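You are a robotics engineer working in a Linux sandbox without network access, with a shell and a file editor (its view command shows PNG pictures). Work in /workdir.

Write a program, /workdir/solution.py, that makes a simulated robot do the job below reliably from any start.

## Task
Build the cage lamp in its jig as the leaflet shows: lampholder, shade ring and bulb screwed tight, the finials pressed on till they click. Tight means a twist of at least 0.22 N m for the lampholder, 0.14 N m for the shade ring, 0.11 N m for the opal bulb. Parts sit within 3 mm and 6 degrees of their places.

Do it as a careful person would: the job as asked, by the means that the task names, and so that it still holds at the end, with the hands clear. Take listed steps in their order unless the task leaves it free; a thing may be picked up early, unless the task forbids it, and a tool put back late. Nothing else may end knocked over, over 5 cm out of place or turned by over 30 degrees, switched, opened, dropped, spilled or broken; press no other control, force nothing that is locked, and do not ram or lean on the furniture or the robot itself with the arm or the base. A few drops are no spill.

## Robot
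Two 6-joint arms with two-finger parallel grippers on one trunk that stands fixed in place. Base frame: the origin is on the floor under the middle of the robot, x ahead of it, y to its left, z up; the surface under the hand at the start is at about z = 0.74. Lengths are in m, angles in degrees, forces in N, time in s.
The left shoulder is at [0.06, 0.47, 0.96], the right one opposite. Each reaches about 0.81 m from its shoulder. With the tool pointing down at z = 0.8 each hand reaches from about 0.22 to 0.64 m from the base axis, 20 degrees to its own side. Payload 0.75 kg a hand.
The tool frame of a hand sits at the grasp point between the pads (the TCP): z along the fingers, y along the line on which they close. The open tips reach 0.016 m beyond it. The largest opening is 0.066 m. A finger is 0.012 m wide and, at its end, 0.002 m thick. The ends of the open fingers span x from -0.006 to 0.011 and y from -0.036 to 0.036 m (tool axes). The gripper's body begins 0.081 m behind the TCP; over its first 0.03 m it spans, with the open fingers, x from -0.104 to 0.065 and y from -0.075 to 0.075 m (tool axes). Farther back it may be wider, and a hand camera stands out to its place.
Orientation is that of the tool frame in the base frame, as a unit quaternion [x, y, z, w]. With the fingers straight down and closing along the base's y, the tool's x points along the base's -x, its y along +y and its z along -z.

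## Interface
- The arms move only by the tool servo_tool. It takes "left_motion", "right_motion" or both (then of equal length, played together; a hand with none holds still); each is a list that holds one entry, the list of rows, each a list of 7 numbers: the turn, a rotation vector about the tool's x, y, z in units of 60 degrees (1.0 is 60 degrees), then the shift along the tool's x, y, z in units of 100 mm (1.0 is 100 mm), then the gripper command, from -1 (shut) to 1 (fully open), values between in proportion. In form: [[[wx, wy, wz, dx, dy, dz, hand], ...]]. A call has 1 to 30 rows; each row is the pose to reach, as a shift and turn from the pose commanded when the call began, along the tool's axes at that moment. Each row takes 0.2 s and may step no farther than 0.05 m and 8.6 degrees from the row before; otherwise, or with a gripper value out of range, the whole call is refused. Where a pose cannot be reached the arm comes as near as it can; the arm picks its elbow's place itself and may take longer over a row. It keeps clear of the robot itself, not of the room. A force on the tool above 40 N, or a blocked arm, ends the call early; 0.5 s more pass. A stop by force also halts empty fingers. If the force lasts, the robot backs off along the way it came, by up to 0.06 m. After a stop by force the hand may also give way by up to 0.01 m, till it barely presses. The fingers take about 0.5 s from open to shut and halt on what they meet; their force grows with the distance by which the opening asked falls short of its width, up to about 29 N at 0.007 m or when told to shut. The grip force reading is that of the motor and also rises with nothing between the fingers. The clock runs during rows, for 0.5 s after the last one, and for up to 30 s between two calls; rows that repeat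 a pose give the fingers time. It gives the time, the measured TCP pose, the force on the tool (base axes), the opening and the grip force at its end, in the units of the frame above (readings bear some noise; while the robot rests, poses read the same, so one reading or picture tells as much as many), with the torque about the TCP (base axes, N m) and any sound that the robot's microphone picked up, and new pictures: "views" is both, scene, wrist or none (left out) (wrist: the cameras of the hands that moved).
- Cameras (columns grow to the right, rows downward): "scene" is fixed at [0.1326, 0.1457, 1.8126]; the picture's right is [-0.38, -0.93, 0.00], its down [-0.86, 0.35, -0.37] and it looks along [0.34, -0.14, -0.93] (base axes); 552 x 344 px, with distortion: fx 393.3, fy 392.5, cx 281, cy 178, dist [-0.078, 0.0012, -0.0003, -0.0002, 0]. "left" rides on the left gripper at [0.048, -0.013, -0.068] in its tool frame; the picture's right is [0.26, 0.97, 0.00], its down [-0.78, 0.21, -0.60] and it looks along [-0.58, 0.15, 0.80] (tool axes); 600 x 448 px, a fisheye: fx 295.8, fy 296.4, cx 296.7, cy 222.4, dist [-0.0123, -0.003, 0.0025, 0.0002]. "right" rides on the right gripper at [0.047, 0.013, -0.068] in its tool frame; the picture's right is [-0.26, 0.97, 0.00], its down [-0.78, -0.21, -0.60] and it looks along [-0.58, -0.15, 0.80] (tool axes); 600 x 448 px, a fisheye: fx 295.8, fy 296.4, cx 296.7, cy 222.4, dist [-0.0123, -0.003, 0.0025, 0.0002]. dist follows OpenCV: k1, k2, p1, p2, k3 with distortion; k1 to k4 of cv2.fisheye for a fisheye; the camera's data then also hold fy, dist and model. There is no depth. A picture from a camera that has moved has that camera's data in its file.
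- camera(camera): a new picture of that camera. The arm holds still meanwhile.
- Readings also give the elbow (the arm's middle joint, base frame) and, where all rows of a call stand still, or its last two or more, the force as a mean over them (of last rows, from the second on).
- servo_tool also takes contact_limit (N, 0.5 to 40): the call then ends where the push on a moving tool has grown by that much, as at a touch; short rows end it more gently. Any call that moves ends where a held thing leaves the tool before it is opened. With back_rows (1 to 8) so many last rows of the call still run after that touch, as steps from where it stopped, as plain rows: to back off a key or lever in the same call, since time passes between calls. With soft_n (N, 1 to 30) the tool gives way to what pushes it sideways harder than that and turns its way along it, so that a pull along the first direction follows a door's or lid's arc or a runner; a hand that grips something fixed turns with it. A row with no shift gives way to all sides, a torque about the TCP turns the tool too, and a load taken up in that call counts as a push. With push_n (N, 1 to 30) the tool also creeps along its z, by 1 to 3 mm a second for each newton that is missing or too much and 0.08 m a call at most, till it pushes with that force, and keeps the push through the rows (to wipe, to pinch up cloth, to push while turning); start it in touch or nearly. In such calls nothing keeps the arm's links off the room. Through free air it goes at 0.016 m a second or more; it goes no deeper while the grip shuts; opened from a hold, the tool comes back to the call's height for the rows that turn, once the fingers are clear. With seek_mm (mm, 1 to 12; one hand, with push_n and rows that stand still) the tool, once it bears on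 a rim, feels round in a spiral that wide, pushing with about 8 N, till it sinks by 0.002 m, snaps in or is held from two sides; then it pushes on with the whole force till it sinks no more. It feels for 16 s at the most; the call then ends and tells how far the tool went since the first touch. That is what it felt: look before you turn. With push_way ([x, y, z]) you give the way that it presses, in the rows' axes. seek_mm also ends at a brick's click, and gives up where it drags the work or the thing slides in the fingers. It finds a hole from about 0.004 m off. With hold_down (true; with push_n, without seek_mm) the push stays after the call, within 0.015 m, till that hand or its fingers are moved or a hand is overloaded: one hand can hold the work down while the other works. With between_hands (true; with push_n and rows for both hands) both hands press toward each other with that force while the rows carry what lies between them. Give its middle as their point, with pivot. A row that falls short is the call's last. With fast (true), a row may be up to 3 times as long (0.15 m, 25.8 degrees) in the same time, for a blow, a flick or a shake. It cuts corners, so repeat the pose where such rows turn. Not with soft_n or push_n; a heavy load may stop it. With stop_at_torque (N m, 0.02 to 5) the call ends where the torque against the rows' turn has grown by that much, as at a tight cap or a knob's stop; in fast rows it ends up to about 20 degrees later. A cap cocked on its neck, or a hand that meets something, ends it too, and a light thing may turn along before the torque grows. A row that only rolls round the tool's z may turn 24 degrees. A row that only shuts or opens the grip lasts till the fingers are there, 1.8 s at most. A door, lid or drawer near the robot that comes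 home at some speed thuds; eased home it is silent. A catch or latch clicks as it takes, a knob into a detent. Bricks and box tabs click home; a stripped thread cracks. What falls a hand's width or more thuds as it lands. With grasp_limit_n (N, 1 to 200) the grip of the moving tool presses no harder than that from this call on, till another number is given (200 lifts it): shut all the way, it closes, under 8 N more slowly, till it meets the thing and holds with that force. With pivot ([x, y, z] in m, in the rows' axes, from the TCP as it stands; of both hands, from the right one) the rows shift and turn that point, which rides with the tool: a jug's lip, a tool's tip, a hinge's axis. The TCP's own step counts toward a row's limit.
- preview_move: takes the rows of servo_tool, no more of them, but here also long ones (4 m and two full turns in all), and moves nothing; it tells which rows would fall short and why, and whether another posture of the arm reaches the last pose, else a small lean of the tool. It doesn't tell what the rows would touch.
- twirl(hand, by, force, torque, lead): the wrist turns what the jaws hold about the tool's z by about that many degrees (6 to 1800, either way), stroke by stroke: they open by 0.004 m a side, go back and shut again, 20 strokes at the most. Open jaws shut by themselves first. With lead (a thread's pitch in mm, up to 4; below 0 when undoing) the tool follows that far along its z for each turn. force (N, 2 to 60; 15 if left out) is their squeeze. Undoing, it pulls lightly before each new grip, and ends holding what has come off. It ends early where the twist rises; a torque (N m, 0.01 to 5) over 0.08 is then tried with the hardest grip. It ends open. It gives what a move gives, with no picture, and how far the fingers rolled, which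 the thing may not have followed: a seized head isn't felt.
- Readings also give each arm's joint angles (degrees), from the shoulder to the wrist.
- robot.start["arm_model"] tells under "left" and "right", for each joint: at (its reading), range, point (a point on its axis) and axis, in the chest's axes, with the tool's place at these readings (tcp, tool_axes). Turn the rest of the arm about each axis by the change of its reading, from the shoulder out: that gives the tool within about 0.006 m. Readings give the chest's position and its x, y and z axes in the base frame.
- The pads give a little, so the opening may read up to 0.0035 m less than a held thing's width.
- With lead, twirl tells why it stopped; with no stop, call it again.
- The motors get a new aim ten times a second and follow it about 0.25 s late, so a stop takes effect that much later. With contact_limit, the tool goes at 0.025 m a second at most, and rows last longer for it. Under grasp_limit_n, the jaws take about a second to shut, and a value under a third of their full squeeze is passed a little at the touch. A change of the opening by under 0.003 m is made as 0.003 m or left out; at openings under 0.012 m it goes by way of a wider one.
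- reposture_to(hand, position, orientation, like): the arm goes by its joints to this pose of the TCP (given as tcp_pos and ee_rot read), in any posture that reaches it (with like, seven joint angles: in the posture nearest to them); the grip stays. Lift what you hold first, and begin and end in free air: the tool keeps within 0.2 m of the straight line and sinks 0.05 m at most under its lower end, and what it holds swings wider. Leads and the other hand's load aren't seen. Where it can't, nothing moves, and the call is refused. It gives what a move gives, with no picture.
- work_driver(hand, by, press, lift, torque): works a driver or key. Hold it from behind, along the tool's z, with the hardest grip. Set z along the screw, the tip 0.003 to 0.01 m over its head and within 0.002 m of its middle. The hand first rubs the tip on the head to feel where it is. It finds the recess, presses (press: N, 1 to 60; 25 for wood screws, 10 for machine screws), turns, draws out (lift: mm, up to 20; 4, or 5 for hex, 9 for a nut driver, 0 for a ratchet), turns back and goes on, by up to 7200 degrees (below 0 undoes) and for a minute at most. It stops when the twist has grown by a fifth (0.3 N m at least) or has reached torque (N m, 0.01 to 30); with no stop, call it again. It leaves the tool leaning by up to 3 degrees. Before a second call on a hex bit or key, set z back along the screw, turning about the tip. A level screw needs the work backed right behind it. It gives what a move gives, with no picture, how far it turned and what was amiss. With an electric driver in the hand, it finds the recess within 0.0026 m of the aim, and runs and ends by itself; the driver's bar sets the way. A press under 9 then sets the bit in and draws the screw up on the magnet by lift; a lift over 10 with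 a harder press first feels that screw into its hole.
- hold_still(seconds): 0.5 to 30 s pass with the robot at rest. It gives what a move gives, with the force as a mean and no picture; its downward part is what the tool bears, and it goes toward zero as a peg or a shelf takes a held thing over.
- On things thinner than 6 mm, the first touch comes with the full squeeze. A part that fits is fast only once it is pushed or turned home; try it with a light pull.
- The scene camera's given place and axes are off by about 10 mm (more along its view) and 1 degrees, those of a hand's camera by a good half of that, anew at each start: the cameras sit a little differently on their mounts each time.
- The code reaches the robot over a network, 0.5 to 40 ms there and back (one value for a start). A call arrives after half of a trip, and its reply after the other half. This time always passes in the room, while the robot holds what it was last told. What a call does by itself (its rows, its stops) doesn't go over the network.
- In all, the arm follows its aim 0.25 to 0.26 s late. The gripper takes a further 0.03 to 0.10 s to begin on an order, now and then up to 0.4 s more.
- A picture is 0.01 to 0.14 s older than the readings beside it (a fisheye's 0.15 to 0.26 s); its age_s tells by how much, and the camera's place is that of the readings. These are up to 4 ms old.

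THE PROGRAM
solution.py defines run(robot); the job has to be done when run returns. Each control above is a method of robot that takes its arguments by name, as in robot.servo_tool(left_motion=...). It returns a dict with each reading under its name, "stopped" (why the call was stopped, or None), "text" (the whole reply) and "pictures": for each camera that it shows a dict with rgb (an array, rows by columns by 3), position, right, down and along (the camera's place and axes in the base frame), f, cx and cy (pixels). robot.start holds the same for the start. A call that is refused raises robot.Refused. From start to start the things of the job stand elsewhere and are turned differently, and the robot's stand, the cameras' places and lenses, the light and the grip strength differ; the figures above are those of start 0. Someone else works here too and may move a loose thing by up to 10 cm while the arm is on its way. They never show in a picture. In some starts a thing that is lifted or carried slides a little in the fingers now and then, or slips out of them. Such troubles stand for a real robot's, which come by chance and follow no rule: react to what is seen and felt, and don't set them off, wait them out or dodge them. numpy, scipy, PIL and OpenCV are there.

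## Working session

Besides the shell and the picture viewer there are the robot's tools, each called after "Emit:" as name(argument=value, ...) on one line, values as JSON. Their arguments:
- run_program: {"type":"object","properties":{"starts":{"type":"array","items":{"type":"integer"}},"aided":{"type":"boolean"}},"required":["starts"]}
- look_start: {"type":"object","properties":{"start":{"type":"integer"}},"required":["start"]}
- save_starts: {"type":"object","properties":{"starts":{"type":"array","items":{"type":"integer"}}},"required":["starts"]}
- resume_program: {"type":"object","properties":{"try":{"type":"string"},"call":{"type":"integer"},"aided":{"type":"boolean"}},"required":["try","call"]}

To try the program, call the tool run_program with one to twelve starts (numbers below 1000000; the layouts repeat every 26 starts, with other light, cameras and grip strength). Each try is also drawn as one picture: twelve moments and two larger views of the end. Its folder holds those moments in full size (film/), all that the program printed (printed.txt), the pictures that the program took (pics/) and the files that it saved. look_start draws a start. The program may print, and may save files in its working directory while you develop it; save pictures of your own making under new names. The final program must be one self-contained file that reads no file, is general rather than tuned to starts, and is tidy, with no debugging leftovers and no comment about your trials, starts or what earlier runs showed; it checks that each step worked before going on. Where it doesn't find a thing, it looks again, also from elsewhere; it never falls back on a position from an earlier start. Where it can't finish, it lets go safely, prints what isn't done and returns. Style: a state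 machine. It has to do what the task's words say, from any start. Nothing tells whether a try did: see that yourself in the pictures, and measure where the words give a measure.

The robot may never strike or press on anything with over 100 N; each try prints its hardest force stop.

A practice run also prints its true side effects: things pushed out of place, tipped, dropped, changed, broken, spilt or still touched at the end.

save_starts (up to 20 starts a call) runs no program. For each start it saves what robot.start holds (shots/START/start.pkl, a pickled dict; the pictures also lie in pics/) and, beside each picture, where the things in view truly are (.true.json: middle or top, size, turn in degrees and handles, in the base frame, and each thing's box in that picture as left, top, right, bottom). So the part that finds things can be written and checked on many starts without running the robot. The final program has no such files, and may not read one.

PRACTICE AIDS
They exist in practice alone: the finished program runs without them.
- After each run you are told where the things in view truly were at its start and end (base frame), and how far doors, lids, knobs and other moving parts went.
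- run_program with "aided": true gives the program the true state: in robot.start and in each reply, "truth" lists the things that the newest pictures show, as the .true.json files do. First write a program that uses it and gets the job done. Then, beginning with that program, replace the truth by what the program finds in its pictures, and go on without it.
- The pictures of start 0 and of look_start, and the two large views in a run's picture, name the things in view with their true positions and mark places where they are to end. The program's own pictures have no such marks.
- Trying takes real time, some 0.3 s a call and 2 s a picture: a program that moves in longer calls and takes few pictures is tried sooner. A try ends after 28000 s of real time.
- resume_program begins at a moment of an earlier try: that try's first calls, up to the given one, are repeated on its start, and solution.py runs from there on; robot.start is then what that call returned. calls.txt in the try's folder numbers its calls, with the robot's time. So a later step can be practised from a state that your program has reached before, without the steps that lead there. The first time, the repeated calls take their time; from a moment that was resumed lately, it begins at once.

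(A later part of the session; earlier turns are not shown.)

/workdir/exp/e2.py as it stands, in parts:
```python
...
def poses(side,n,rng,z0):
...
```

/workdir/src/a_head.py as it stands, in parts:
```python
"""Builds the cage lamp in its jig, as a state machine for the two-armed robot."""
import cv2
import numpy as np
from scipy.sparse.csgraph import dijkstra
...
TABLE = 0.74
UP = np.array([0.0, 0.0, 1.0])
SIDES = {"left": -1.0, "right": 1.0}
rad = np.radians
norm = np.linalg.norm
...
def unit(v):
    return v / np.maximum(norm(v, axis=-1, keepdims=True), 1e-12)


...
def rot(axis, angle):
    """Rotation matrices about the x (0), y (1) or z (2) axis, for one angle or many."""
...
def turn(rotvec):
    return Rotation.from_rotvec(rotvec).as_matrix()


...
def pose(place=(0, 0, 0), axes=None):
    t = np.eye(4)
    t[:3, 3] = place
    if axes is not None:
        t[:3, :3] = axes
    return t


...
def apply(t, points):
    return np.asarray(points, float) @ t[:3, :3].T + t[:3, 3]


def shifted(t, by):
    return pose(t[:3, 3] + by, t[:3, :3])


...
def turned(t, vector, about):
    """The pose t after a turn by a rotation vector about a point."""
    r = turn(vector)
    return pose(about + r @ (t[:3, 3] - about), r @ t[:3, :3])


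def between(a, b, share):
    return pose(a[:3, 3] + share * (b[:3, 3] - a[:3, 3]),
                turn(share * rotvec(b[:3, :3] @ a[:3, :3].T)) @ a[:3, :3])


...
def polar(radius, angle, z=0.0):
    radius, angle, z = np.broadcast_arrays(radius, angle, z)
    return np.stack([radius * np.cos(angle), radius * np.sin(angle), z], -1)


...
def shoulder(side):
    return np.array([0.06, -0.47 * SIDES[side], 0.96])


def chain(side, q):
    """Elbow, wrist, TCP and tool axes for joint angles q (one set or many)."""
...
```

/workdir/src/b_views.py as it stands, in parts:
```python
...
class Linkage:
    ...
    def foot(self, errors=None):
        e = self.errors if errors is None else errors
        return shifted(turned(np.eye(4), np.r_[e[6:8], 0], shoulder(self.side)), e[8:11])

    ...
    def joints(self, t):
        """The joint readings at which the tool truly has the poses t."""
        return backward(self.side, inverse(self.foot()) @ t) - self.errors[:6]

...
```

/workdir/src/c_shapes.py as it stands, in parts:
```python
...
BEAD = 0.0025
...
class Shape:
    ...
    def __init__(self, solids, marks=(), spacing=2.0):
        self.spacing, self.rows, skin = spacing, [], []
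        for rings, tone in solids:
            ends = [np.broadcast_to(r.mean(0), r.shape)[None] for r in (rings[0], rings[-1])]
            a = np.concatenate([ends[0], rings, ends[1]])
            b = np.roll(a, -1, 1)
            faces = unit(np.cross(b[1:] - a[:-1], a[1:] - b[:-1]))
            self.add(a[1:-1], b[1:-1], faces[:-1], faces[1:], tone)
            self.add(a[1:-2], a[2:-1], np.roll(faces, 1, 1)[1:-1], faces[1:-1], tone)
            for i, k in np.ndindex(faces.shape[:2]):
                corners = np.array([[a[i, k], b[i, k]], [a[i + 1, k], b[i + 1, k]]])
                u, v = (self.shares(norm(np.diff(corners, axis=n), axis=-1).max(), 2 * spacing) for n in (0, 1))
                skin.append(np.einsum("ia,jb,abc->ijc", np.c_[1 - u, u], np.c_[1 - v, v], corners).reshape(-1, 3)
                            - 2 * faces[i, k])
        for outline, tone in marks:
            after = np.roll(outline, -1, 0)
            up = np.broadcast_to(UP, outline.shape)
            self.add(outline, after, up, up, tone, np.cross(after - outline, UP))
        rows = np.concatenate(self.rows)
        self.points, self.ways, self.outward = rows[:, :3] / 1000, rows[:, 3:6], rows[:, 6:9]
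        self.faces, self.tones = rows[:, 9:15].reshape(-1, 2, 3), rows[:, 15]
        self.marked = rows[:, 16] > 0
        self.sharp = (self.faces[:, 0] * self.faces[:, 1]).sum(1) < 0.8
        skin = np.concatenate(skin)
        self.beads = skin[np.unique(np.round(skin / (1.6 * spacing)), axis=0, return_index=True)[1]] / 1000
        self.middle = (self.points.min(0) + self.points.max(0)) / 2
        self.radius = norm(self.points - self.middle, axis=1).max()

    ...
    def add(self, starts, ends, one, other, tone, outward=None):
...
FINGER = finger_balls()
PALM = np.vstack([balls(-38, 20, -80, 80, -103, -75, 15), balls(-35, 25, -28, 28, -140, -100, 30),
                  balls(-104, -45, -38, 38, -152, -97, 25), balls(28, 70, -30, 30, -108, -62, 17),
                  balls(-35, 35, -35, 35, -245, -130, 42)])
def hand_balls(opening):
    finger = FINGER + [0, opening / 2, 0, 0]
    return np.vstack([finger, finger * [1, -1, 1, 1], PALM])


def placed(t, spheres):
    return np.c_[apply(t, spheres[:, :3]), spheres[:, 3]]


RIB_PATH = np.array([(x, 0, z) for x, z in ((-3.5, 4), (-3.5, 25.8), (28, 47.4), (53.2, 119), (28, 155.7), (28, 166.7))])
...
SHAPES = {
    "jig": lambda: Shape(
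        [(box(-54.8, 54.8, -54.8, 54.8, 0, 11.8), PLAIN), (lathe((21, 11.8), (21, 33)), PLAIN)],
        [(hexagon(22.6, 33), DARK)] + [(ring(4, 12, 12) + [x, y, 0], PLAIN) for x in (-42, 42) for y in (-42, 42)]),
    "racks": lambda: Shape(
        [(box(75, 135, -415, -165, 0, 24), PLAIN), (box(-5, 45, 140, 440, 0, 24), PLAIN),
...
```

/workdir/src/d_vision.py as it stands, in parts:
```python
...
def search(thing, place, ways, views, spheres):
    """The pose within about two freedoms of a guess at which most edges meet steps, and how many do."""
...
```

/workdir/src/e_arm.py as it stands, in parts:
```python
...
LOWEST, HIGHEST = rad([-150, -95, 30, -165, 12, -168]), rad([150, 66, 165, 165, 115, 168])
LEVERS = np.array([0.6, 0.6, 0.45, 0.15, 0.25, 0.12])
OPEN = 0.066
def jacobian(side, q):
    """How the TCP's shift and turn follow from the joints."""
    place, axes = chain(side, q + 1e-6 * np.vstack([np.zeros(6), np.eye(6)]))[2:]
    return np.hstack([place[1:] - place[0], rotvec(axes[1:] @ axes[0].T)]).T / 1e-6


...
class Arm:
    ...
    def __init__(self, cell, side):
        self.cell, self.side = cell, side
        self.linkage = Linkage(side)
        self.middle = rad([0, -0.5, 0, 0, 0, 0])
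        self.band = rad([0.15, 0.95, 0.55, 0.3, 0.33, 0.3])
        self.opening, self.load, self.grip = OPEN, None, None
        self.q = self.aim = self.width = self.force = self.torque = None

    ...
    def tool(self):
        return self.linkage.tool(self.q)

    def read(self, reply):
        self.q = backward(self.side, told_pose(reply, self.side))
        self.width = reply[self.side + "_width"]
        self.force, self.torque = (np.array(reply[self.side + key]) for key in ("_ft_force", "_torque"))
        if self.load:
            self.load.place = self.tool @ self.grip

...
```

Emit:
run_program(starts=[0,5])

```text
start 0: the program ran to its end; ended at 437 s after 285 calls; force stops 0; side effects: none; picture: runs/006_start0/film.png
truly, at the start (base frame, m): cord grip middle [0.575, -0.245, 0.793], turned -90.0 degrees; lamp collar middle [0.352, -0.149, 0.748], turned -90.0 degrees; slotted hub middle [0.595, -0.029, 0.76], turned -97.0 degrees; brass sleeve middle [0.465, -0.171, 0.765], turned 20.0 degrees; cage rib middle [0.523, 0.365, 0.847], turned 0.0 degrees; cage rib middle [0.523, 0.315, 0.847], turned 0.0 degrees; cage rib middle [0.523, 0.265, 0.847], turned 0.0 degrees; cage rib middle [0.523, 0.215, 0.847], turned 0.0 degrees; cage rib middle [0.523, 0.165, 0.847], turned 0.0 degrees; cage rib middle [0.523, 0.115, 0.847], turned 0.0 degrees; cage hoop middle [0.436, -0.397, 0.754], turned -88.0 degrees; lampholder middle [0.574, -0.31, 0.792], turned -89.0 degrees; shade ring middle [0.574, -0.382, 0.77], turned -95.0 degrees; opal bulb middle [0.284, -0.355, 0.762], turned 76.0 degrees; brass finial middle [0.34, 0.111, 0.748], turned 136.0 degrees; brass finial middle [0.465, 0.426, 0.748], turned 118.0 degrees
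truly, at the end (base frame, m): cord grip middle [0.575, -0.245, 0.793], turned -90.0 degrees; lamp collar middle [0.352, -0.149, 0.748], turned -90.0 degrees; slotted hub middle [0.595, -0.029, 0.76], turned -97.0 degrees; brass sleeve middle [0.465, -0.171, 0.765], turned 20.0 degrees; cage rib middle [0.523, 0.365, 0.847], turned 0.0 degrees; cage rib middle [0.523, 0.315, 0.847], turned 0.0 degrees; cage rib middle [0.523, 0.265, 0.847], turned 0.0 degrees; cage rib middle [0.523, 0.215, 0.847], turned 0.0 degrees; cage rib middle [0.523, 0.165, 0.847], turned 0.0 degrees; cage rib middle [0.523, 0.115, 0.847], turned 0.0 degrees; cage hoop middle [0.436, -0.397, 0.754], turned -88.0 degrees; lampholder middle [0.574, -0.31, 0.792], turned -89.0 degrees; shade ring middle [0.574, -0.382, 0.77], turned -95.0 degrees; opal bulb middle [0.284, -0.355, 0.762], turned 76.0 degrees; brass finial middle [0.34, 0.111, 0.748], turned 136.0 degrees; brass finial middle [0.465, 0.426, 0.748], turned 118.0 degrees
left time_s: 0.8|left_tcp_pos: [0.3156, 0.161, 1.0825]|left_ee_rot: [0.002, 1.0, 0.006, -0.003]|left_ft_force: [0.8, 0.5, 0.9]|left_torque: [-0.26, -0.1, -0.05]|left_width: 0.0659|left_gripper_force: 0.2|l moved [-0.02 -0.06  0.08 -0.09 -0.09 -0.03] lag [ 0.02 -0.44 -0.08  0.09  0.09  0.03] 1.0661773681640625
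right time_s: 1.5|left_tcp_pos: [0.3155, 0.161, 1.0824]|left_ee_rot: [0.002, 1.0, 0.007, -0.004]|left_ft_force: [-0.4, 0.8, 0.8]|left_torque: [-0.22, -0.04, 0.01]|left_width: 0.0659|left_gripper_force: 0.0| moved [ 0.01 -0.01  0.04  0.   -0.03  0.01] lag [-0.01 -0.49 -0.04 -0.    0.03 -0.01] 0.9192378520965576

start 5: the program ran to its end; ended at 439 s after 286 calls; force stops 0; side effects: none; picture: runs/006_start5/film.png
truly, at the start (base frame, m): cord grip middle [0.525, -0.195, 0.793], turned -90.0 degrees; lamp collar middle [0.323, 0.252, 0.748], turned -50.0 degrees; slotted hub middle [0.292, -0.02, 0.76], turned 136.0 degrees; brass sleeve middle [0.234, -0.231, 0.765], turned 96.0 degrees; cage rib middle [0.473, 0.415, 0.847], turned 0.0 degrees; cage rib middle [0.473, 0.365, 0.847], turned 0.0 degrees; cage rib middle [0.473, 0.315, 0.847], turned 0.0 degrees; cage rib middle [0.473, 0.265, 0.847], turned 0.0 degrees; cage rib middle [0.473, 0.215, 0.847], turned 0.0 degrees; cage rib middle [0.473, 0.165, 0.847], turned 0.0 degrees; cage hoop middle [0.375, -0.384, 0.754], turned -92.0 degrees; lampholder middle [0.52, -0.242, 0.792], turned -89.0 degrees; shade ring middle [0.525, -0.325, 0.77], turned -90.0 degrees; opal bulb middle [0.347, -0.212, 0.762], turned 121.0 degrees; brass finial middle [0.629, 0.436, 0.748], turned -180.0 degrees; brass finial middle [0.512, -0.042, 0.748], turned -92.0 degrees
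truly, at the end (base frame, m): cord grip middle [0.525, -0.195, 0.793], turned -90.0 degrees; lamp collar middle [0.323, 0.252, 0.748], turned -50.0 degrees; slotted hub middle [0.292, -0.02, 0.76], turned 136.0 degrees; brass sleeve middle [0.234, -0.231, 0.765], turned 96.0 degrees; cage rib middle [0.473, 0.415, 0.847], turned 0.0 degrees; cage rib middle [0.473, 0.365, 0.847], turned 0.0 degrees; cage rib middle [0.473, 0.315, 0.847], turned 0.0 degrees; cage rib middle [0.473, 0.265, 0.847], turned 0.0 degrees; cage rib middle [0.473, 0.215, 0.847], turned 0.0 degrees; cage rib middle [0.473, 0.165, 0.847], turned 0.0 degrees; cage hoop middle [0.375, -0.384, 0.754], turned -92.0 degrees; lampholder middle [0.52, -0.242, 0.792], turned -89.0 degrees; shade ring middle [0.525, -0.325, 0.77], turned -90.0 degrees; opal bulb middle [0.347, -0.212, 0.762], turned 121.0 degrees; brass finial middle [0.629, 0.436, 0.748], turned -180.0 degrees; brass finial middle [0.512, -0.042, 0.748], turned -92.0 degrees
left time_s: 0.8|left_tcp_pos: [0.4612, 0.3396, 1.0197]|left_ee_rot: [0.001, 1.0, 0.003, -0.008]|left_ft_force: [-0.1, 0.6, 0.7]|left_torque: [0.01, -0.16, 0.01]|left_width: 0.066|left_gripper_force: 0.0|l moved [0.01 0.03 0.02 0.04 0.06 0.01] lag [-0.01 -0.53 -0.02 -0.04 -0.06 -0.01] 1.0564253330230713
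right time_s: 1.5|left_tcp_pos: [0.4612, 0.3396, 1.0196]|left_ee_rot: [0.001, 1.0, 0.003, -0.008]|left_ft_force: [-1.9, 0.5, 0.9]|left_torque: [-0.04, -0.2, 0.01]|left_width: 0.066|left_gripper_force: 0.0|l moved [ 0.   -0.    0.03  0.   -0.02  0.  ] lag [ 0.   -0.5  -0.03 -0.    0.02 -0.  ] 0.9172585010528564
```

```bash
ls /workdir/runs
```

```text
003_start0
004_start0
005_start0
006_start0
006_start5
```

```bash
cd /workdir; ls -l --time-style=full-iso runs/006_start*/ | grep -v total; cat > t.py <<'E'
exec(open('dev.py').read())
for st in (0,5):
    D,log=pickle.load(open(f'runs/006_start{st}/log.pkl','rb'))
    t=np.diff([0]+[l['t'] for l in log]); dt=np.array([l['dt'] for l in log]); print('real',dt.sum(),'sim',t.sum(),np.polyfit(t,dt,1),[l['stopped'] for l in log if l['stopped']])
    for side in SIDES:
        print(st,side)
        for tag in ('go',1,2,3):
            R=[d for d in D if d[0]==side and d[1]==tag]; sg=np.array([np.sign(d[3]-d[2]) for d in R]); e=np.degrees([d[5]-d[3] for d in R])
            up=np.where(sg>0,e,np.nan); dn=np.where(sg<0,e,np.nan)
            print(tag,'up',np.nanmean(up,0),'sd',np.nanstd(up,0),'dn',np.nanmean(dn,0),'sd',np.nanstd(dn,0))
        e=np.degrees([d[5]-d[2] for d in D if d[0]==side and d[1]=='rest']); print('rest',e.mean(0),e.std(0))
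E
python t.py
```

```text
runs/006_start0/:
-rw-r--r-- 1 agent agent    6385 1970-01-01 00:00:00.000000000 +0000 calls.txt
drwxr-xr-x 2 agent agent    4096 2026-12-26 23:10:11.217648437 +0000 film
-rw-r--r-- 1 agent agent 1628020 1970-01-01 00:00:00.000000000 +0000 film.png
-rw-r--r-- 1 agent agent  134023 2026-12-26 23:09:41.989647204 +0000 log.pkl
drwxr-xr-x 2 agent agent    4096 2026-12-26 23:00:22.690457862 +0000 pics
-rw-r--r-- 1 agent agent     623 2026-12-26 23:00:25.417995663 +0000 printed.txt
-rw-r--r-- 1 agent agent   20547 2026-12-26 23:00:21.961216200 +0000 solution.py

runs/006_start5/:
-rw-r--r-- 1 agent agent    6407 1970-01-01 00:00:00.000000000 +0000 calls.txt
drwxr-xr-x 2 agent agent    4096 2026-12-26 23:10:11.133648434 +0000 film
-rw-r--r-- 1 agent agent 1600130 1970-01-01 00:00:00.000000000 +0000 film.png
-rw-r--r-- 1 agent agent  134078 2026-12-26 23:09:42.855609413 +0000 log.pkl
drwxr-xr-x 2 agent agent    4096 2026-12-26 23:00:22.596687275 +0000 pics
-rw-r--r-- 1 agent agent     617 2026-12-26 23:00:25.401623728 +0000 printed.txt
-rw-r--r-- 1 agent agent   20547 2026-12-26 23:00:21.868707854 +0000 solution.py
real 557.4724793434143 sim 437.4 [1.12 0.24] []
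0 left
go up [0.02 0.88 0.78 0.11 0.1  0.19] sd [0.09 0.12 0.12 0.15 0.23 0.21] dn [ 0.02  0.45  0.42 -0.12 -0.03 -0.11] sd [0.06 0.12 0.25 0.2  0.22 0.11]
1 up [-0.12  0.34  0.39  0.07  0.05 -0.04] sd [0.05 0.15 0.21 0.14 0.17 0.14] dn [ 0.11  0.38  0.37  0.03 -0.03 -0.04] sd [0.07 0.09 0.16 0.13 0.13 0.16]
2 up [0.01 0.63 0.68 0.08 0.06 0.05] sd [0.08 0.18 0.29 0.15 0.22 0.11] dn [ 0.06  0.31  0.32 -0.04 -0.06 -0.14] sd [0.06 0.12 0.18 0.15 0.19 0.11]
3 up [0.03 0.63 0.7  0.13 0.11 0.11] sd [0.1  0.18 0.34 0.19 0.22 0.13] dn [ 0.05  0.38  0.33 -0.1  -0.01 -0.11] sd [0.08 0.11 0.2  0.13 0.23 0.2 ]
rest [ 0.01  0.01 -0.03 -0.04  0.04  0.03] [0.02 0.05 0.12 0.05 0.1  0.06]
0 right
go up [-0.06  0.79  0.53 -0.02  0.19  0.12] sd [0.1  0.14 0.08 0.19 0.05 0.2 ] dn [ 0.06  0.14  0.36 -0.01 -0.15 -0.1 ] sd [0.09 0.26 0.15 0.18 0.11 0.22]
1 up [-0.1   0.37  0.28  0.09  0.05  0.02] sd [0.09 0.09 0.13 0.22 0.17 0.23] dn [ 0.08  0.26  0.29 -0.08  0.   -0.13] sd [0.1  0.12 0.12 0.22 0.08 0.27]
2 up [-0.05  0.65  0.53  0.02  0.05  0.05] sd [0.11 0.12 0.19 0.17 0.14 0.21] dn [-0.01  0.17  0.29 -0.02 -0.07 -0.07] sd [0.08 0.18 0.13 0.18 0.14 0.23]
3 up [-0.04  0.72  0.62  0.07  0.16  0.08] sd [0.09 0.1  0.11 0.23 0.14 0.16] dn [-0.01  0.22  0.26 -0.06 -0.12 -0.14] sd [0.08 0.21 0.16 0.14 0.26 0.25]
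rest [ 0.   -0.   -0.02  0.    0.07 -0.01] [0.03 0.03 0.07 0.08 0.14 0.12]
real 558.333249092102 sim 438.5 [1.1  0.26] []
5 left
go up [ 0.    0.86  0.76 -0.03  0.02  0.13] sd [0.08 0.34 0.12 0.12 0.22 0.15] dn [ 0.    0.46  0.42 -0.07  0.09 -0.04] sd [0.04 0.25 0.42 0.1  0.13 0.06]
1 up [-0.05  0.39  0.41  0.03  0.08  0.1 ] sd [0.07 0.19 0.27 0.16 0.19 0.14] dn [ 0.09  0.36  0.43 -0.13 -0.08  0.  ] sd [0.08 0.1  0.21 0.1  0.22 0.2 ]
2 up [0.01 0.63 0.68 0.04 0.08 0.09] sd [0.11 0.17 0.31 0.21 0.22 0.21] dn [ 0.04  0.32  0.39 -0.08 -0.08 -0.03] sd [0.1  0.13 0.23 0.15 0.19 0.14]
3 up [0.05 0.74 0.73 0.07 0.06 0.09] sd [0.1  0.19 0.28 0.13 0.25 0.15] dn [ 0.    0.33  0.36 -0.13 -0.13 -0.06] sd [0.09 0.1  0.34 0.18 0.15 0.15]
rest [-0.01 -0.01  0.02  0.02 -0.04 -0.02] [0.05 0.06 0.11 0.07 0.17 0.07]
5 right
go up [0.05 0.63 0.64 0.01 0.13 0.16] sd [0.09 0.17 0.08 0.14 0.21 0.32] dn [-0.12  0.11  0.44 -0.06 -0.14 -0.15] sd [0.09 0.29 0.22 0.26 0.11 0.18]
1 up [-0.03  0.26  0.39  0.03  0.08  0.14] sd [0.1  0.2  0.25 0.12 0.19 0.21] dn [-0.01  0.24  0.36 -0.12 -0.09 -0.04] sd [0.11 0.1  0.16 0.15 0.27 0.15]
2 up [-0.02  0.56  0.62  0.07  0.15 -0.02] sd [0.1  0.21 0.29 0.17 0.2  0.22] dn [-0.06  0.16  0.3  -0.02 -0.1  -0.13] sd [0.11 0.22 0.13 0.16 0.19 0.22]
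3 up [-0.01  0.59  0.75  0.09  0.12  0.09] sd [0.06 0.17 0.22 0.21 0.19 0.2 ] dn [-0.03  0.18  0.28 -0.05 -0.11 -0.18] sd [0.1  0.23 0.13 0.17 0.18 0.16]
rest [ 0.01 -0.01  0.03 -0.05  0.02  0.06] [0.03 0.04 0.09 0.1  0.14 0.13]
```

```bash
cd /workdir
cat > t.py <<'E'
exec(open('dev.py').read())
for side in SIDES:
    R=[]
    for st in (0,5): R+=[d for d in pickle.load(open(f'runs/006_start{st}/log.pkl','rb'))[0] if d[0]==side and d[1] in (2,3)]
    q0,qq,lead,q1=(np.array([d[k] for d in R]) for k in (2,3,4,5)); sg=np.sign(qq-q0); lag=np.degrees(qq+lead-q1)
    res=[]
    for j in range(6):
        el,wr,tc,_=chain(side,q1); r=lambda p:np.hypot(*(p-shoulder(side))[:,:2].T)
        A=np.c_[np.ones(len(R)),sg[:,j],np.degrees(qq-q0)[:,j],r(tc)-.5,r(tc)-r(wr)]
        k=np.linalg.lstsq(A,lag[:,j],rcond=None)[0]; res.append(lag[:,j]-A@k); print(side,j,k,res[-1].std().round(3))
    res=np.array(res).T; print(np.corrcoef(res.T))
    c=np.array([jacobian(side,q)@rad(e) for q,e in zip(q1,res)]); print('cart',c[:,:3].std(0)*1e3,np.degrees(c[:,3:].std(0)))
D=pickle.load(open(f'runs/006_start0/log.pkl','rb'))[0]
for d in D[140:170]: print(d[1],'want',np.degrees(d[3]-d[2]),'got',np.degrees(d[5]-d[2]),'lag',np.degrees(d[3]+d[4]-d[5]))
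E
python t.py
```

```text
left 0 [-0.05  0.2  -0.12 -0.28  0.65] 0.092
left 1 [-1.07  0.62  0.54 -0.05  1.35] 0.148
left 2 [-0.33  0.34  0.08 -0.32 -2.65] 0.269
left 3 [ 0.05  0.18  0.14 -0.45 -0.33] 0.163
left 4 [-0.11  0.24  0.06  0.04  1.67] 0.211
left 5 [-0.08  0.12  0.3   0.15  1.19] 0.155
[[ 1.    0.03 -0.14 -0.31  0.15  0.47]
 [ 0.03  1.   -0.52  0.05  0.34 -0.05]
 [-0.14 -0.52  1.   -0.02 -0.75 -0.11]
 [-0.31  0.05 -0.02  1.   -0.05 -0.46]
 [ 0.15  0.34 -0.75 -0.05  1.    0.14]
 [ 0.47 -0.05 -0.11 -0.46  0.14  1.  ]]
cart [0.79 0.76 1.44] [0.18 0.15 0.12]
right 0 [ 0.    0.17 -0.06 -0.35  0.42] 0.093
right 1 [-1.09  0.58  0.41 -1.84  2.58] 0.139
right 2 [-0.42  0.26  0.42 -0.25 -0.56] 0.179
right 3 [ 0.04  0.17  0.25  0.51 -0.85] 0.172
right 4 [ 0.02  0.23 -0.03 -0.05 -0.64] 0.177
right 5 [ 0.02  0.19  0.09 -0.1   0.47] 0.215
[[ 1.   -0.09 -0.   -0.39  0.1   0.41]
 [-0.09  1.   -0.49 -0.06  0.27  0.02]
 [-0.   -0.49  1.    0.09 -0.58 -0.1 ]
 [-0.39 -0.06  0.09  1.   -0.03 -0.68]
 [ 0.1   0.27 -0.58 -0.03  1.    0.04]
 [ 0.41  0.02 -0.1  -0.68  0.04  1.  ]]
cart [0.72 0.68 1.02] [0.16 0.15 0.16]
go want [ 33.8   32.89  -2.75   1.56 -45.67 -10.7 ] got [ 33.8   33.48  -2.38   1.53 -45.88 -10.72] lag [ 0.15 -0.14 -0.93  0.33 -0.12 -0.27]
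1 want [-0.42  0.29 -0.19  0.44 -0.27  0.39] got [-0.41  0.63 -0.06  0.54 -0.22  0.44] lag [-0.16  0.11 -0.68  0.2  -0.38  0.25]
2 want [ 0.15  0.36 -0.18  0.46  0.49  0.16] got [0.19 0.96 0.07 0.35 0.64 0.56] lag [ 0.12 -0.15 -0.8   0.41  0.17 -0.1 ]
3 want [ 0.49 -0.41 -0.36  0.34  0.15  0.42] got [ 0.39 -0.48 -0.01  0.63  0.16  0.3 ] lag [ 0.25 -1.38 -0.89  0.01  0.32  0.42]
2 want [-0.28 -0.36  0.16 -0.21  0.34  0.36] got [-0.27 -0.21  0.73 -0.33  0.17  0.44] lag [-0.15 -1.6  -0.03 -0.18  0.5   0.22]
1 want [-0.25 -0.33  0.47  0.4   0.22  0.49] got [-0.21 -0.01  0.51  0.47  0.45  0.32] lag [-0.19 -1.78  0.51  0.23  0.1   0.47]
2 want [ 0.43 -0.47  0.47  0.43 -0.26 -0.47] got [ 0.5  -0.27  0.81  0.19 -0.37 -0.24] lag [ 0.07 -1.65  0.2   0.54 -0.22 -0.53]
3 want [ 0.41 -0.17 -0.24 -0.28 -0.45  0.15] got [ 0.47 -0.1   0.   -0.58 -0.5   0.25] lag [ 0.09 -1.51 -0.8  -0.   -0.27  0.2 ]
2 want [-0.48  0.17  0.34 -0.23  0.4   0.44] got [-0.62  0.81  0.9  -0.31  0.44  0.58] lag [-0.01 -0.19 -0.01 -0.22  0.29  0.15]
rest want [ 0.14 -0.64 -0.56  0.08 -0.04 -0.15] got [ 0.    0.   -0.11 -0.    0.11  0.01] lag [ 0.14 -1.14 -0.45  0.08 -0.15 -0.16]
go want [ 1.43  3.32 -3.33 -2.79  4.39  4.97] got [ 1.34  3.95 -2.96 -2.81  4.65  4.9 ] lag [ 0.24 -0.18 -0.92 -0.29  0.06  0.36]
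1 want [-0.26 -0.34 -0.38 -0.43 -0.25  0.17] got [-0.09 -0.01 -0.04 -0.64 -0.11  0.24] lag [-0.33 -1.78 -0.88 -0.08 -0.48  0.23]
2 want [ 0.38 -0.36 -0.16  0.32  0.27  0.27] got [ 0.28 -0.38  0.05  0.4   0.31  0.19] lag [ 0.25 -1.44 -0.76  0.22  0.29  0.38]
3 want [ 0.26  0.37 -0.24 -0.4   0.39 -0.3 ] got [ 0.13  1.14 -0.02 -0.48  0.64 -0.57] lag [ 0.28 -0.31 -0.78 -0.22  0.08 -0.03]
2 want [ 0.34  0.18 -0.27 -0.35 -0.49  0.42] got [ 0.21  0.71  0.07 -0.32 -0.81  0.49] lag [ 0.28 -0.09 -0.9  -0.33 -0.02  0.23]
1 want [ 0.16 -0.35 -0.3  -0.38 -0.34 -0.3 ] got [ 0.15  0.   -0.07 -0.49 -0.38 -0.21] lag [ 0.16 -1.81 -0.78 -0.19 -0.28 -0.39]
2 want [ 0.18 -0.16 -0.23 -0.2  -0.43  0.2 ] got [ 0.08  0.08 -0.12 -0.27 -0.49  0.44] lag [ 0.25 -1.69 -0.66 -0.23 -0.27  0.06]
3 want [ 0.26 -0.45 -0.49 -0.4   0.24  0.32] got [ 0.27 -0.13 -0.43 -0.59  0.28  0.71] lag [ 0.15 -1.76 -0.61 -0.11  0.29 -0.08]
2 want [-0.34  0.38 -0.28  0.22  0.39  0.15] got [-0.29  0.94  0.07  0.28  0.5   0.04] lag [-0.2  -0.11 -0.9   0.24  0.23  0.41]
rest want [-0.05 -0.56 -0.35 -0.06 -0.1   0.11] got [-0.01 -0.   -0.04 -0.    0.05  0.14] lag [-0.04 -1.06 -0.31 -0.06 -0.15 -0.03]
go want [ -5.89  -6.54  -0.52  14.81 -17.36 -27.99] got [ -5.76  -6.6   -0.25  14.43 -17.55 -27.94] lag [-0.27 -1.39 -0.81  0.68 -0.14 -0.34]
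1 want [ 0.35 -0.19  0.5   0.38  0.31 -0.35] got [ 0.37 -0.    0.9   0.1   0.38 -0.08] lag [ 0.13 -1.63  0.15  0.58  0.26 -0.56]
2 want [-0.18 -0.2  -0.35 -0.42  0.45  0.45] got [-0.21  0.02 -0.25 -0.51  0.62  0.39] lag [-0.12 -1.67 -0.65 -0.21  0.16  0.36]
3 want [-0.43  0.2  -0.18 -0.31  0.26  0.15] got [-0.6   1.07 -0.03 -0.33  0.61 -0.1 ] lag [ 0.02 -0.42 -0.7  -0.28 -0.02  0.55]
2 want [ 0.27  0.38  0.35 -0.25  0.31  0.28] got [ 0.16  0.87  1.07 -0.14  0.28  0.19] lag [ 0.25 -0.03 -0.17 -0.41  0.37  0.39]
1 want [ 0.23 -0.18 -0.2  -0.19  0.28 -0.23] got [ 0.02 -0.01 -0.01 -0.19  0.19 -0.47] lag [ 0.36 -1.62 -0.74 -0.31  0.42 -0.06]
2 want [ 0.24 -0.16 -0.37 -0.34 -0.29  0.41] got [ 0.15 -0.17 -0.05 -0.46 -0.38  0.36] lag [ 0.23 -1.45 -0.87 -0.19 -0.23  0.34]
3 want [-0.33  0.23  0.21 -0.29  0.39 -0.16] got [-0.31  0.99  0.7  -0.4   0.76 -0.36] lag [-0.17 -0.31  0.06 -0.18 -0.05 -0.09]
2 want [ 0.35 -0.17  0.34  0.16 -0.22 -0.31] got [ 0.26 -0.06  0.76  0.11 -0.24 -0.24] lag [ 0.24 -1.56  0.13  0.34 -0.31 -0.36]
rest want [ 0.09 -0.11 -0.42  0.04  0.02 -0.06] got [ 0.01  0.   -0.02 -0.01  0.02  0.02] lag [ 0.08 -0.61 -0.39  0.05 -0.   -0.08]
```

```bash
cd /workdir; python -c "import mujoco" 2>&1 | tail -1
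cat > src/f_plan.py <<'E'
# ---------------------------------------------------------------- planning

def strain(q):
    """How awkward postures are; infinite where they are out of range."""
    cost = (np.clip((rad(60) - q[..., 2]) / rad(30), 0, None) ** 2 + np.clip((rad(35) - q[..., 4]) / rad(20), 0, None) ** 2
            + (q[..., 3] / rad(110)) ** 2 + (q[..., 5] / rad(150)) ** 4)
    return np.where(((q > LOWEST) & (q < HIGHEST)).all(-1), cost, np.inf)


class Obstacles:
    """The table and a set of spheres, to keep other spheres away from."""

    SIGHT = 0.035

    def __init__(self, spheres):
        sizes = BEAD * 1.5 ** np.ceil(np.log(np.maximum(spheres[:, 3] / BEAD, 1)) / np.log(1.5) - 0.2)
        self.groups = [(cKDTree(spheres[sizes == size, :3], leafsize=32, balanced_tree=False),
                        spheres[sizes == size, 3].max()) for size in np.unique(sizes)]

    def gaps(self, spheres):
        centres, radii = spheres[..., :3], spheres[..., 3]
        gaps = np.minimum(np.minimum(centres[..., 2] - TABLE, centres[..., 0] + 0.04 * (radii > 0.035) * 9 - 0.1) - radii,
                          self.SIGHT)
        for tree, size in self.groups:
            reach = radii + size + self.SIGHT
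            near = ((centres > tree.mins - reach[..., None]) & (centres < tree.maxes + reach[..., None])).all(-1)
            for batch in (near & (radii < 0.01), near & (radii >= 0.01)):
                if batch.any():
                    found = tree.query(centres[batch], eps=0.05, distance_upper_bound=reach[batch].max())[0]
                    gaps[batch] = np.minimum(gaps[batch], found - size - radii[batch])
        return gaps

    def crowding(self, spheres):
        """A cost for each set of a hand's spheres: infinite if any of them has too little room."""
        radii = spheres[..., 3]
        room = self.gaps(spheres) - 0.0005 - 0.3 * np.minimum(radii, 0.025)
        cost = 2 * (np.clip(1 - room / 0.02, 0, 1) ** 2 * (radii > 0.005)).max(-1)
        return np.where(room.min(-1) > 0, cost, np.inf)


def travel(a, b):
    return norm((a - b) * LEVERS, axis=-1)


def route(arm, goal, obstacles, margin=0.022):
    """A short path of postures to the goal that keeps a margin, less so next to its ends."""
    ends = np.array([arm.q, goal])
    spare = obstacles.gaps(arm.spheres(ends)) - 0.002

    def clear(a, b):
        path = np.linspace(a, b, int(travel(a, b) / 0.012) + 3)[1:-1]
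        for part in (path[2::5], np.delete(path, np.s_[2::5], 0)):
            need = np.minimum((spare + 0.12 * travel(part[:, None], ends)[..., None]).min(1), margin)
            if (obstacles.gaps(arm.spheres(part)) < need).any():
                return False
        return True

    if clear(*ends):
        return ends[1:]
    chance = np.random.default_rng(1)
    tools = [arm.linkage.tool(q) for q in ends]
    for count in (60, 250):
        stops = [shifted(t, height * UP - back * t[:3, 2]) for t in tools
                 for height, back in ((0.04, 0), (0.09, 0), (0.16, 0), (0.24, 0), (0, 0.06), (0.06, 0.06), (0.12, 0.12))]
        for share in chance.uniform(-0.1, 1.1, count):
            t = shifted(between(*tools, share), chance.normal([-0.04, 0, 0.1], 0.09))
            stops.append(turned(t, chance.normal(0, 0.3, 3), t[:3, 3]))
        nodes = np.vstack([arm.linkage.joints(np.array(stops)),
                           ends.mean(0) + chance.normal([0, -0.4, 0, 0, 0, 0], 0.4, (count // 2, 6))])
        nodes = nodes[np.isfinite(strain(nodes))]
        nodes = np.vstack([ends, nodes[obstacles.gaps(arm.spheres(nodes)).min(-1) > margin]])
        lengths, passed = travel(nodes[:, None], nodes) + 0.03, set()
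        for _ in range(3 * count):
            total, before = dijkstra(lengths, indices=1, return_predecessors=True)
            if not np.isfinite(total[0]):
                break
            path = [0]
            while path[-1] != 1:
                path.append(before[path[-1]])
            for i, j in zip(path, path[1:]):
                if (i, j) not in passed and not clear(nodes[i], nodes[j]):
                    lengths[i, j] = lengths[j, i] = 0
                    break
                passed.add((i, j))
            else:
                return nodes[path[1:]]
    return None


class Grips:
    """The ways to hold a kind of thing, as tool poses in its frame: a row for each style,
    and in it a copy for each turn that leaves the thing looking the same."""

    PAD = 0.003

    def __init__(self, shape, turns, pinches):
        own = Obstacles(np.c_[shape.beads + UP * 2, np.full(len(shape.beads), BEAD)])
        styles = []
        for point, axis, width, depth, cost in pinches:
            across = unit(np.array(axis, float))
            down = unit(across * across[2] - UP)
            for angle in rad(np.arange(-180, 180, 12)):
                along = turn(across * angle) @ down
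                axes = np.c_[np.cross(across, along), across, along]
                t = pose(np.array(point) / 1000 - axes @ [self.PAD, 0, depth / 1000], axes)
                hand = placed(shifted(t, UP * 2 + [1, 0, 0] * np.array(0)), hand_balls(self.opening(width / 1000)))
                if (own.gaps(hand + [0, 0, 0, 0]) > 0.3 * hand[:, 3] - 0.0005).all():
                    styles.append((t, width / 1000, cost))
        poses, self.widths, self.costs = (np.array(column) for column in zip(*styles))
        self.turns = np.array([pose(axes=rot(2, 2 * np.pi * k / turns)) for k in range(turns)])
        self.poses = self.turns @ poses[:, None]

    @staticmethod
    def opening(width):
        return min(width + 0.018, OPEN)
E
python - <<'E'
import re
s=open('/workdir/src/f_plan.py').read()
s=s.replace('''        gaps = np.minimum(np.minimum(centres[..., 2] - TABLE, centres[..., 0] + 0.04 * (radii > 0.035) * 9 - 0.1) - radii,
                          self.SIGHT)
''','''        gaps = np.minimum(centres[..., 2] - TABLE - radii, self.SIGHT)
''')
s=s.replace('''        own = Obstacles(np.c_[shape.beads + UP * 2, np.full(len(shape.beads), BEAD)])
''','''        own = cKDTree(shape.beads)
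''')
s=s.replace('''                hand = placed(shifted(t, UP * 2 + [1, 0, 0] * np.array(0)), hand_balls(self.opening(width / 1000)))
                if (own.gaps(hand + [0, 0, 0, 0]) > 0.3 * hand[:, 3] - 0.0005).all():
''','''                hand = placed(t, hand_balls(self.opening(width / 1000)))
                if (own.query(hand[:, :3])[0] > BEAD + 1.15 * hand[:, 3]).all():
''')
open('/workdir/src/f_plan.py','w').write(s)
E
cat > src/g_parts.py <<'E'
# ------------------------------------------------------------------- parts

def round_pinches(width, *levels, yaws=(0,)):
    """Pinches across a round thing; a level is a height, a depth in the fingers and a cost."""
    return [((0, 0, height), polar(1, rad(yaw)), width, depth, cost) for height, depth, cost in levels for yaw in yaws]


def rib_pinches():
    pinches = []
    for piece, share, cost in ((2, 0.3, 0.3), (2, 0.7, 0.2), (3, 0.5, 0.5), (1, 0.55, 0.6)):
        start, end = RIB_PATH[piece:piece + 2]
        for axis, width in ((np.array([0, 1, 0]), 4), (np.cross(end - start, (0, 1, 0)), 5)):
            pinches += [(start + share * (end - start), sign * axis, width, 5, cost) for sign in (1, -1)]
    return pinches


# For each kind of part: how many turns about its axis leave it looking the same, and where it is pinched.
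HOLDS = {
    "cord grip": (6, round_pinches(14, (70, 3, 0), (55, 3, 0.3), yaws=(30,))),
    "collar": (24, round_pinches(54, (9, 10, 0), (11, 11, 0.3))),
    "hub": (6, round_pinches(29, (34, 10, 0), (36, 11, 0.5), yaws=(0, 15, 30, 45))),
    "lampholder": (24, round_pinches(38, (38, 4, 0), (28, 6, 0.2))),
    "sleeve": (24, round_pinches(44, (32, 4, 0))),
    "shade ring": (24, round_pinches(54, (7, 12, 0), (9, 12, 0.5))),
    "bulb": (24, round_pinches(54, (75, 2, 0)) + round_pinches(26, (13, 8, 1))),
    "rib": (1, rib_pinches()),
    "hoop": (6, [(polar(76.3, rad(at), 2.5), polar(sign, rad(at)), 9, 8, abs(at - 30) / 40)
                 for at in (20, 30, 40) for sign in (1, -1)]),
    "finial": (24, round_pinches(15, (7, 12, 0), (9, 12.5, 0.5))),
}


@cache
def shape_of(name):
    return SHAPES[name]()


@cache
def grips_of(name):
    return Grips(shape_of(name), *HOLDS[name])


class Thing:
    def __init__(self, name, place=None):
        self.name, self.place = name, place
        self.seated = False

    @property
    def shape(self):
        return shape_of(self.name)

    @property
    def grips(self):
        return grips_of(self.name)

    def spheres(self, place=None):
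        beads = apply(self.place if place is None else place, self.shape.beads)
        return np.c_[beads, np.full(len(beads), self.shape.bead)]
E
python - <<'E'
s=open('/workdir/src/a_head.py').read()
s=s.replace('import cv2\n','from functools import cache\n\nimport cv2\n',1)
open('/workdir/src/a_head.py','w').write(s)
s=open('/workdir/src/c_shapes.py').read()
s=s.replace('''        self.middle = (self.points.min(0)''','''        self.bead = BEAD * max(1, spacing / 2.5)
        coarse = self.beads[np.unique(np.round(self.beads / 0.009), axis=0, return_index=True)[1]]
        self.coarse = np.c_[coarse, np.full(len(coarse), 0.004)]
        self.middle = (self.points.min(0)''')
open('/workdir/src/c_shapes.py','w').write(s)
s=open('/workdir/src/e_arm.py').read()
s=s.replace('rad([0, -0.5, 0, 0, 0, 0])','rad([0, -1.05, -0.42, 0, 0, 0])').replace('rad([0.15, 0.95, 0.55, 0.3, 0.33, 0.3])','rad([0.16, 0.72, 0.38, 0.22, 0.25, 0.2])')
s=s.replace('''    def read(self, reply):''','''    def spheres(self, q=None, opening=None, loaded=True):
        """The arm, its hand and its load as spheres, in one posture or many."""
        q, link = self.q if q is None else q, self.linkage
        hand = hand_balls(max(self.opening, self.width) if opening is None else opening)
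        if self.load and loaded:
            hand = np.vstack([hand, placed(self.grip, self.load.shape.coarse)])
        elbow, wrist, tcp, axes = chain(self.side, q + link.errors[:6])
        shares = np.linspace(0, 1, 8)[:, None]
        centres = np.concatenate([shoulder(self.side) + shares[3:] * (elbow - shoulder(self.side))[..., None, :],
                                  elbow[..., None, :] + shares * (wrist - elbow)[..., None, :],
                                  tcp[..., None, :] + hand[:, :3] @ np.swapaxes(axes, -1, -2)], -2)
        radii = np.r_[np.full(13, 0.045), hand[:, 3]]
        return np.concatenate([apply(link.foot(), centres), np.broadcast_to(radii[:, None], centres.shape[:-1] + (1,))], -1)

    def read(self, reply):''')
open('/workdir/src/e_arm.py','w').write(s)
E
cat > t.py <<'E'
exec(open('dev.py').read())
print(len(FINGER),len(PALM))
for n in SHAPES:
    t=time.time(); s=shape_of(n); t1=time.time()-t; g=grips_of(n) if n in HOLDS else None
    print(n,len(s.points),len(s.beads),len(s.coarse),'%.2f %.2f'%(t1,time.time()-t-t1),g and g.poses.shape[:2])
E
python t.py
```

```text
51 51
jig 1178 2772 380 0.02 0.00 None
racks 1824 6382 1195 0.03 0.00 None
leaflet 484 1003 924 0.01 0.00 None
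cord grip 1014 584 66 0.02 0.01 (57, 6)
collar 600 466 98 0.02 0.01 (60, 24)
hub 1464 2000 331 0.03 0.08 (60, 6)
lampholder 1472 538 122 0.02 0.01 (60, 24)
sleeve 1296 722 90 0.02 0.01 (30, 24)
shade ring 528 418 74 0.02 0.01 (60, 24)
bulb 3552 1027 191 0.08 0.02 (46, 24)
rib 974 238 45 0.04 0.12 (263, 1)
hoop 2004 410 104 0.06 0.04 (96, 6)
finial 480 136 11 0.02 0.01 (60, 24)
```

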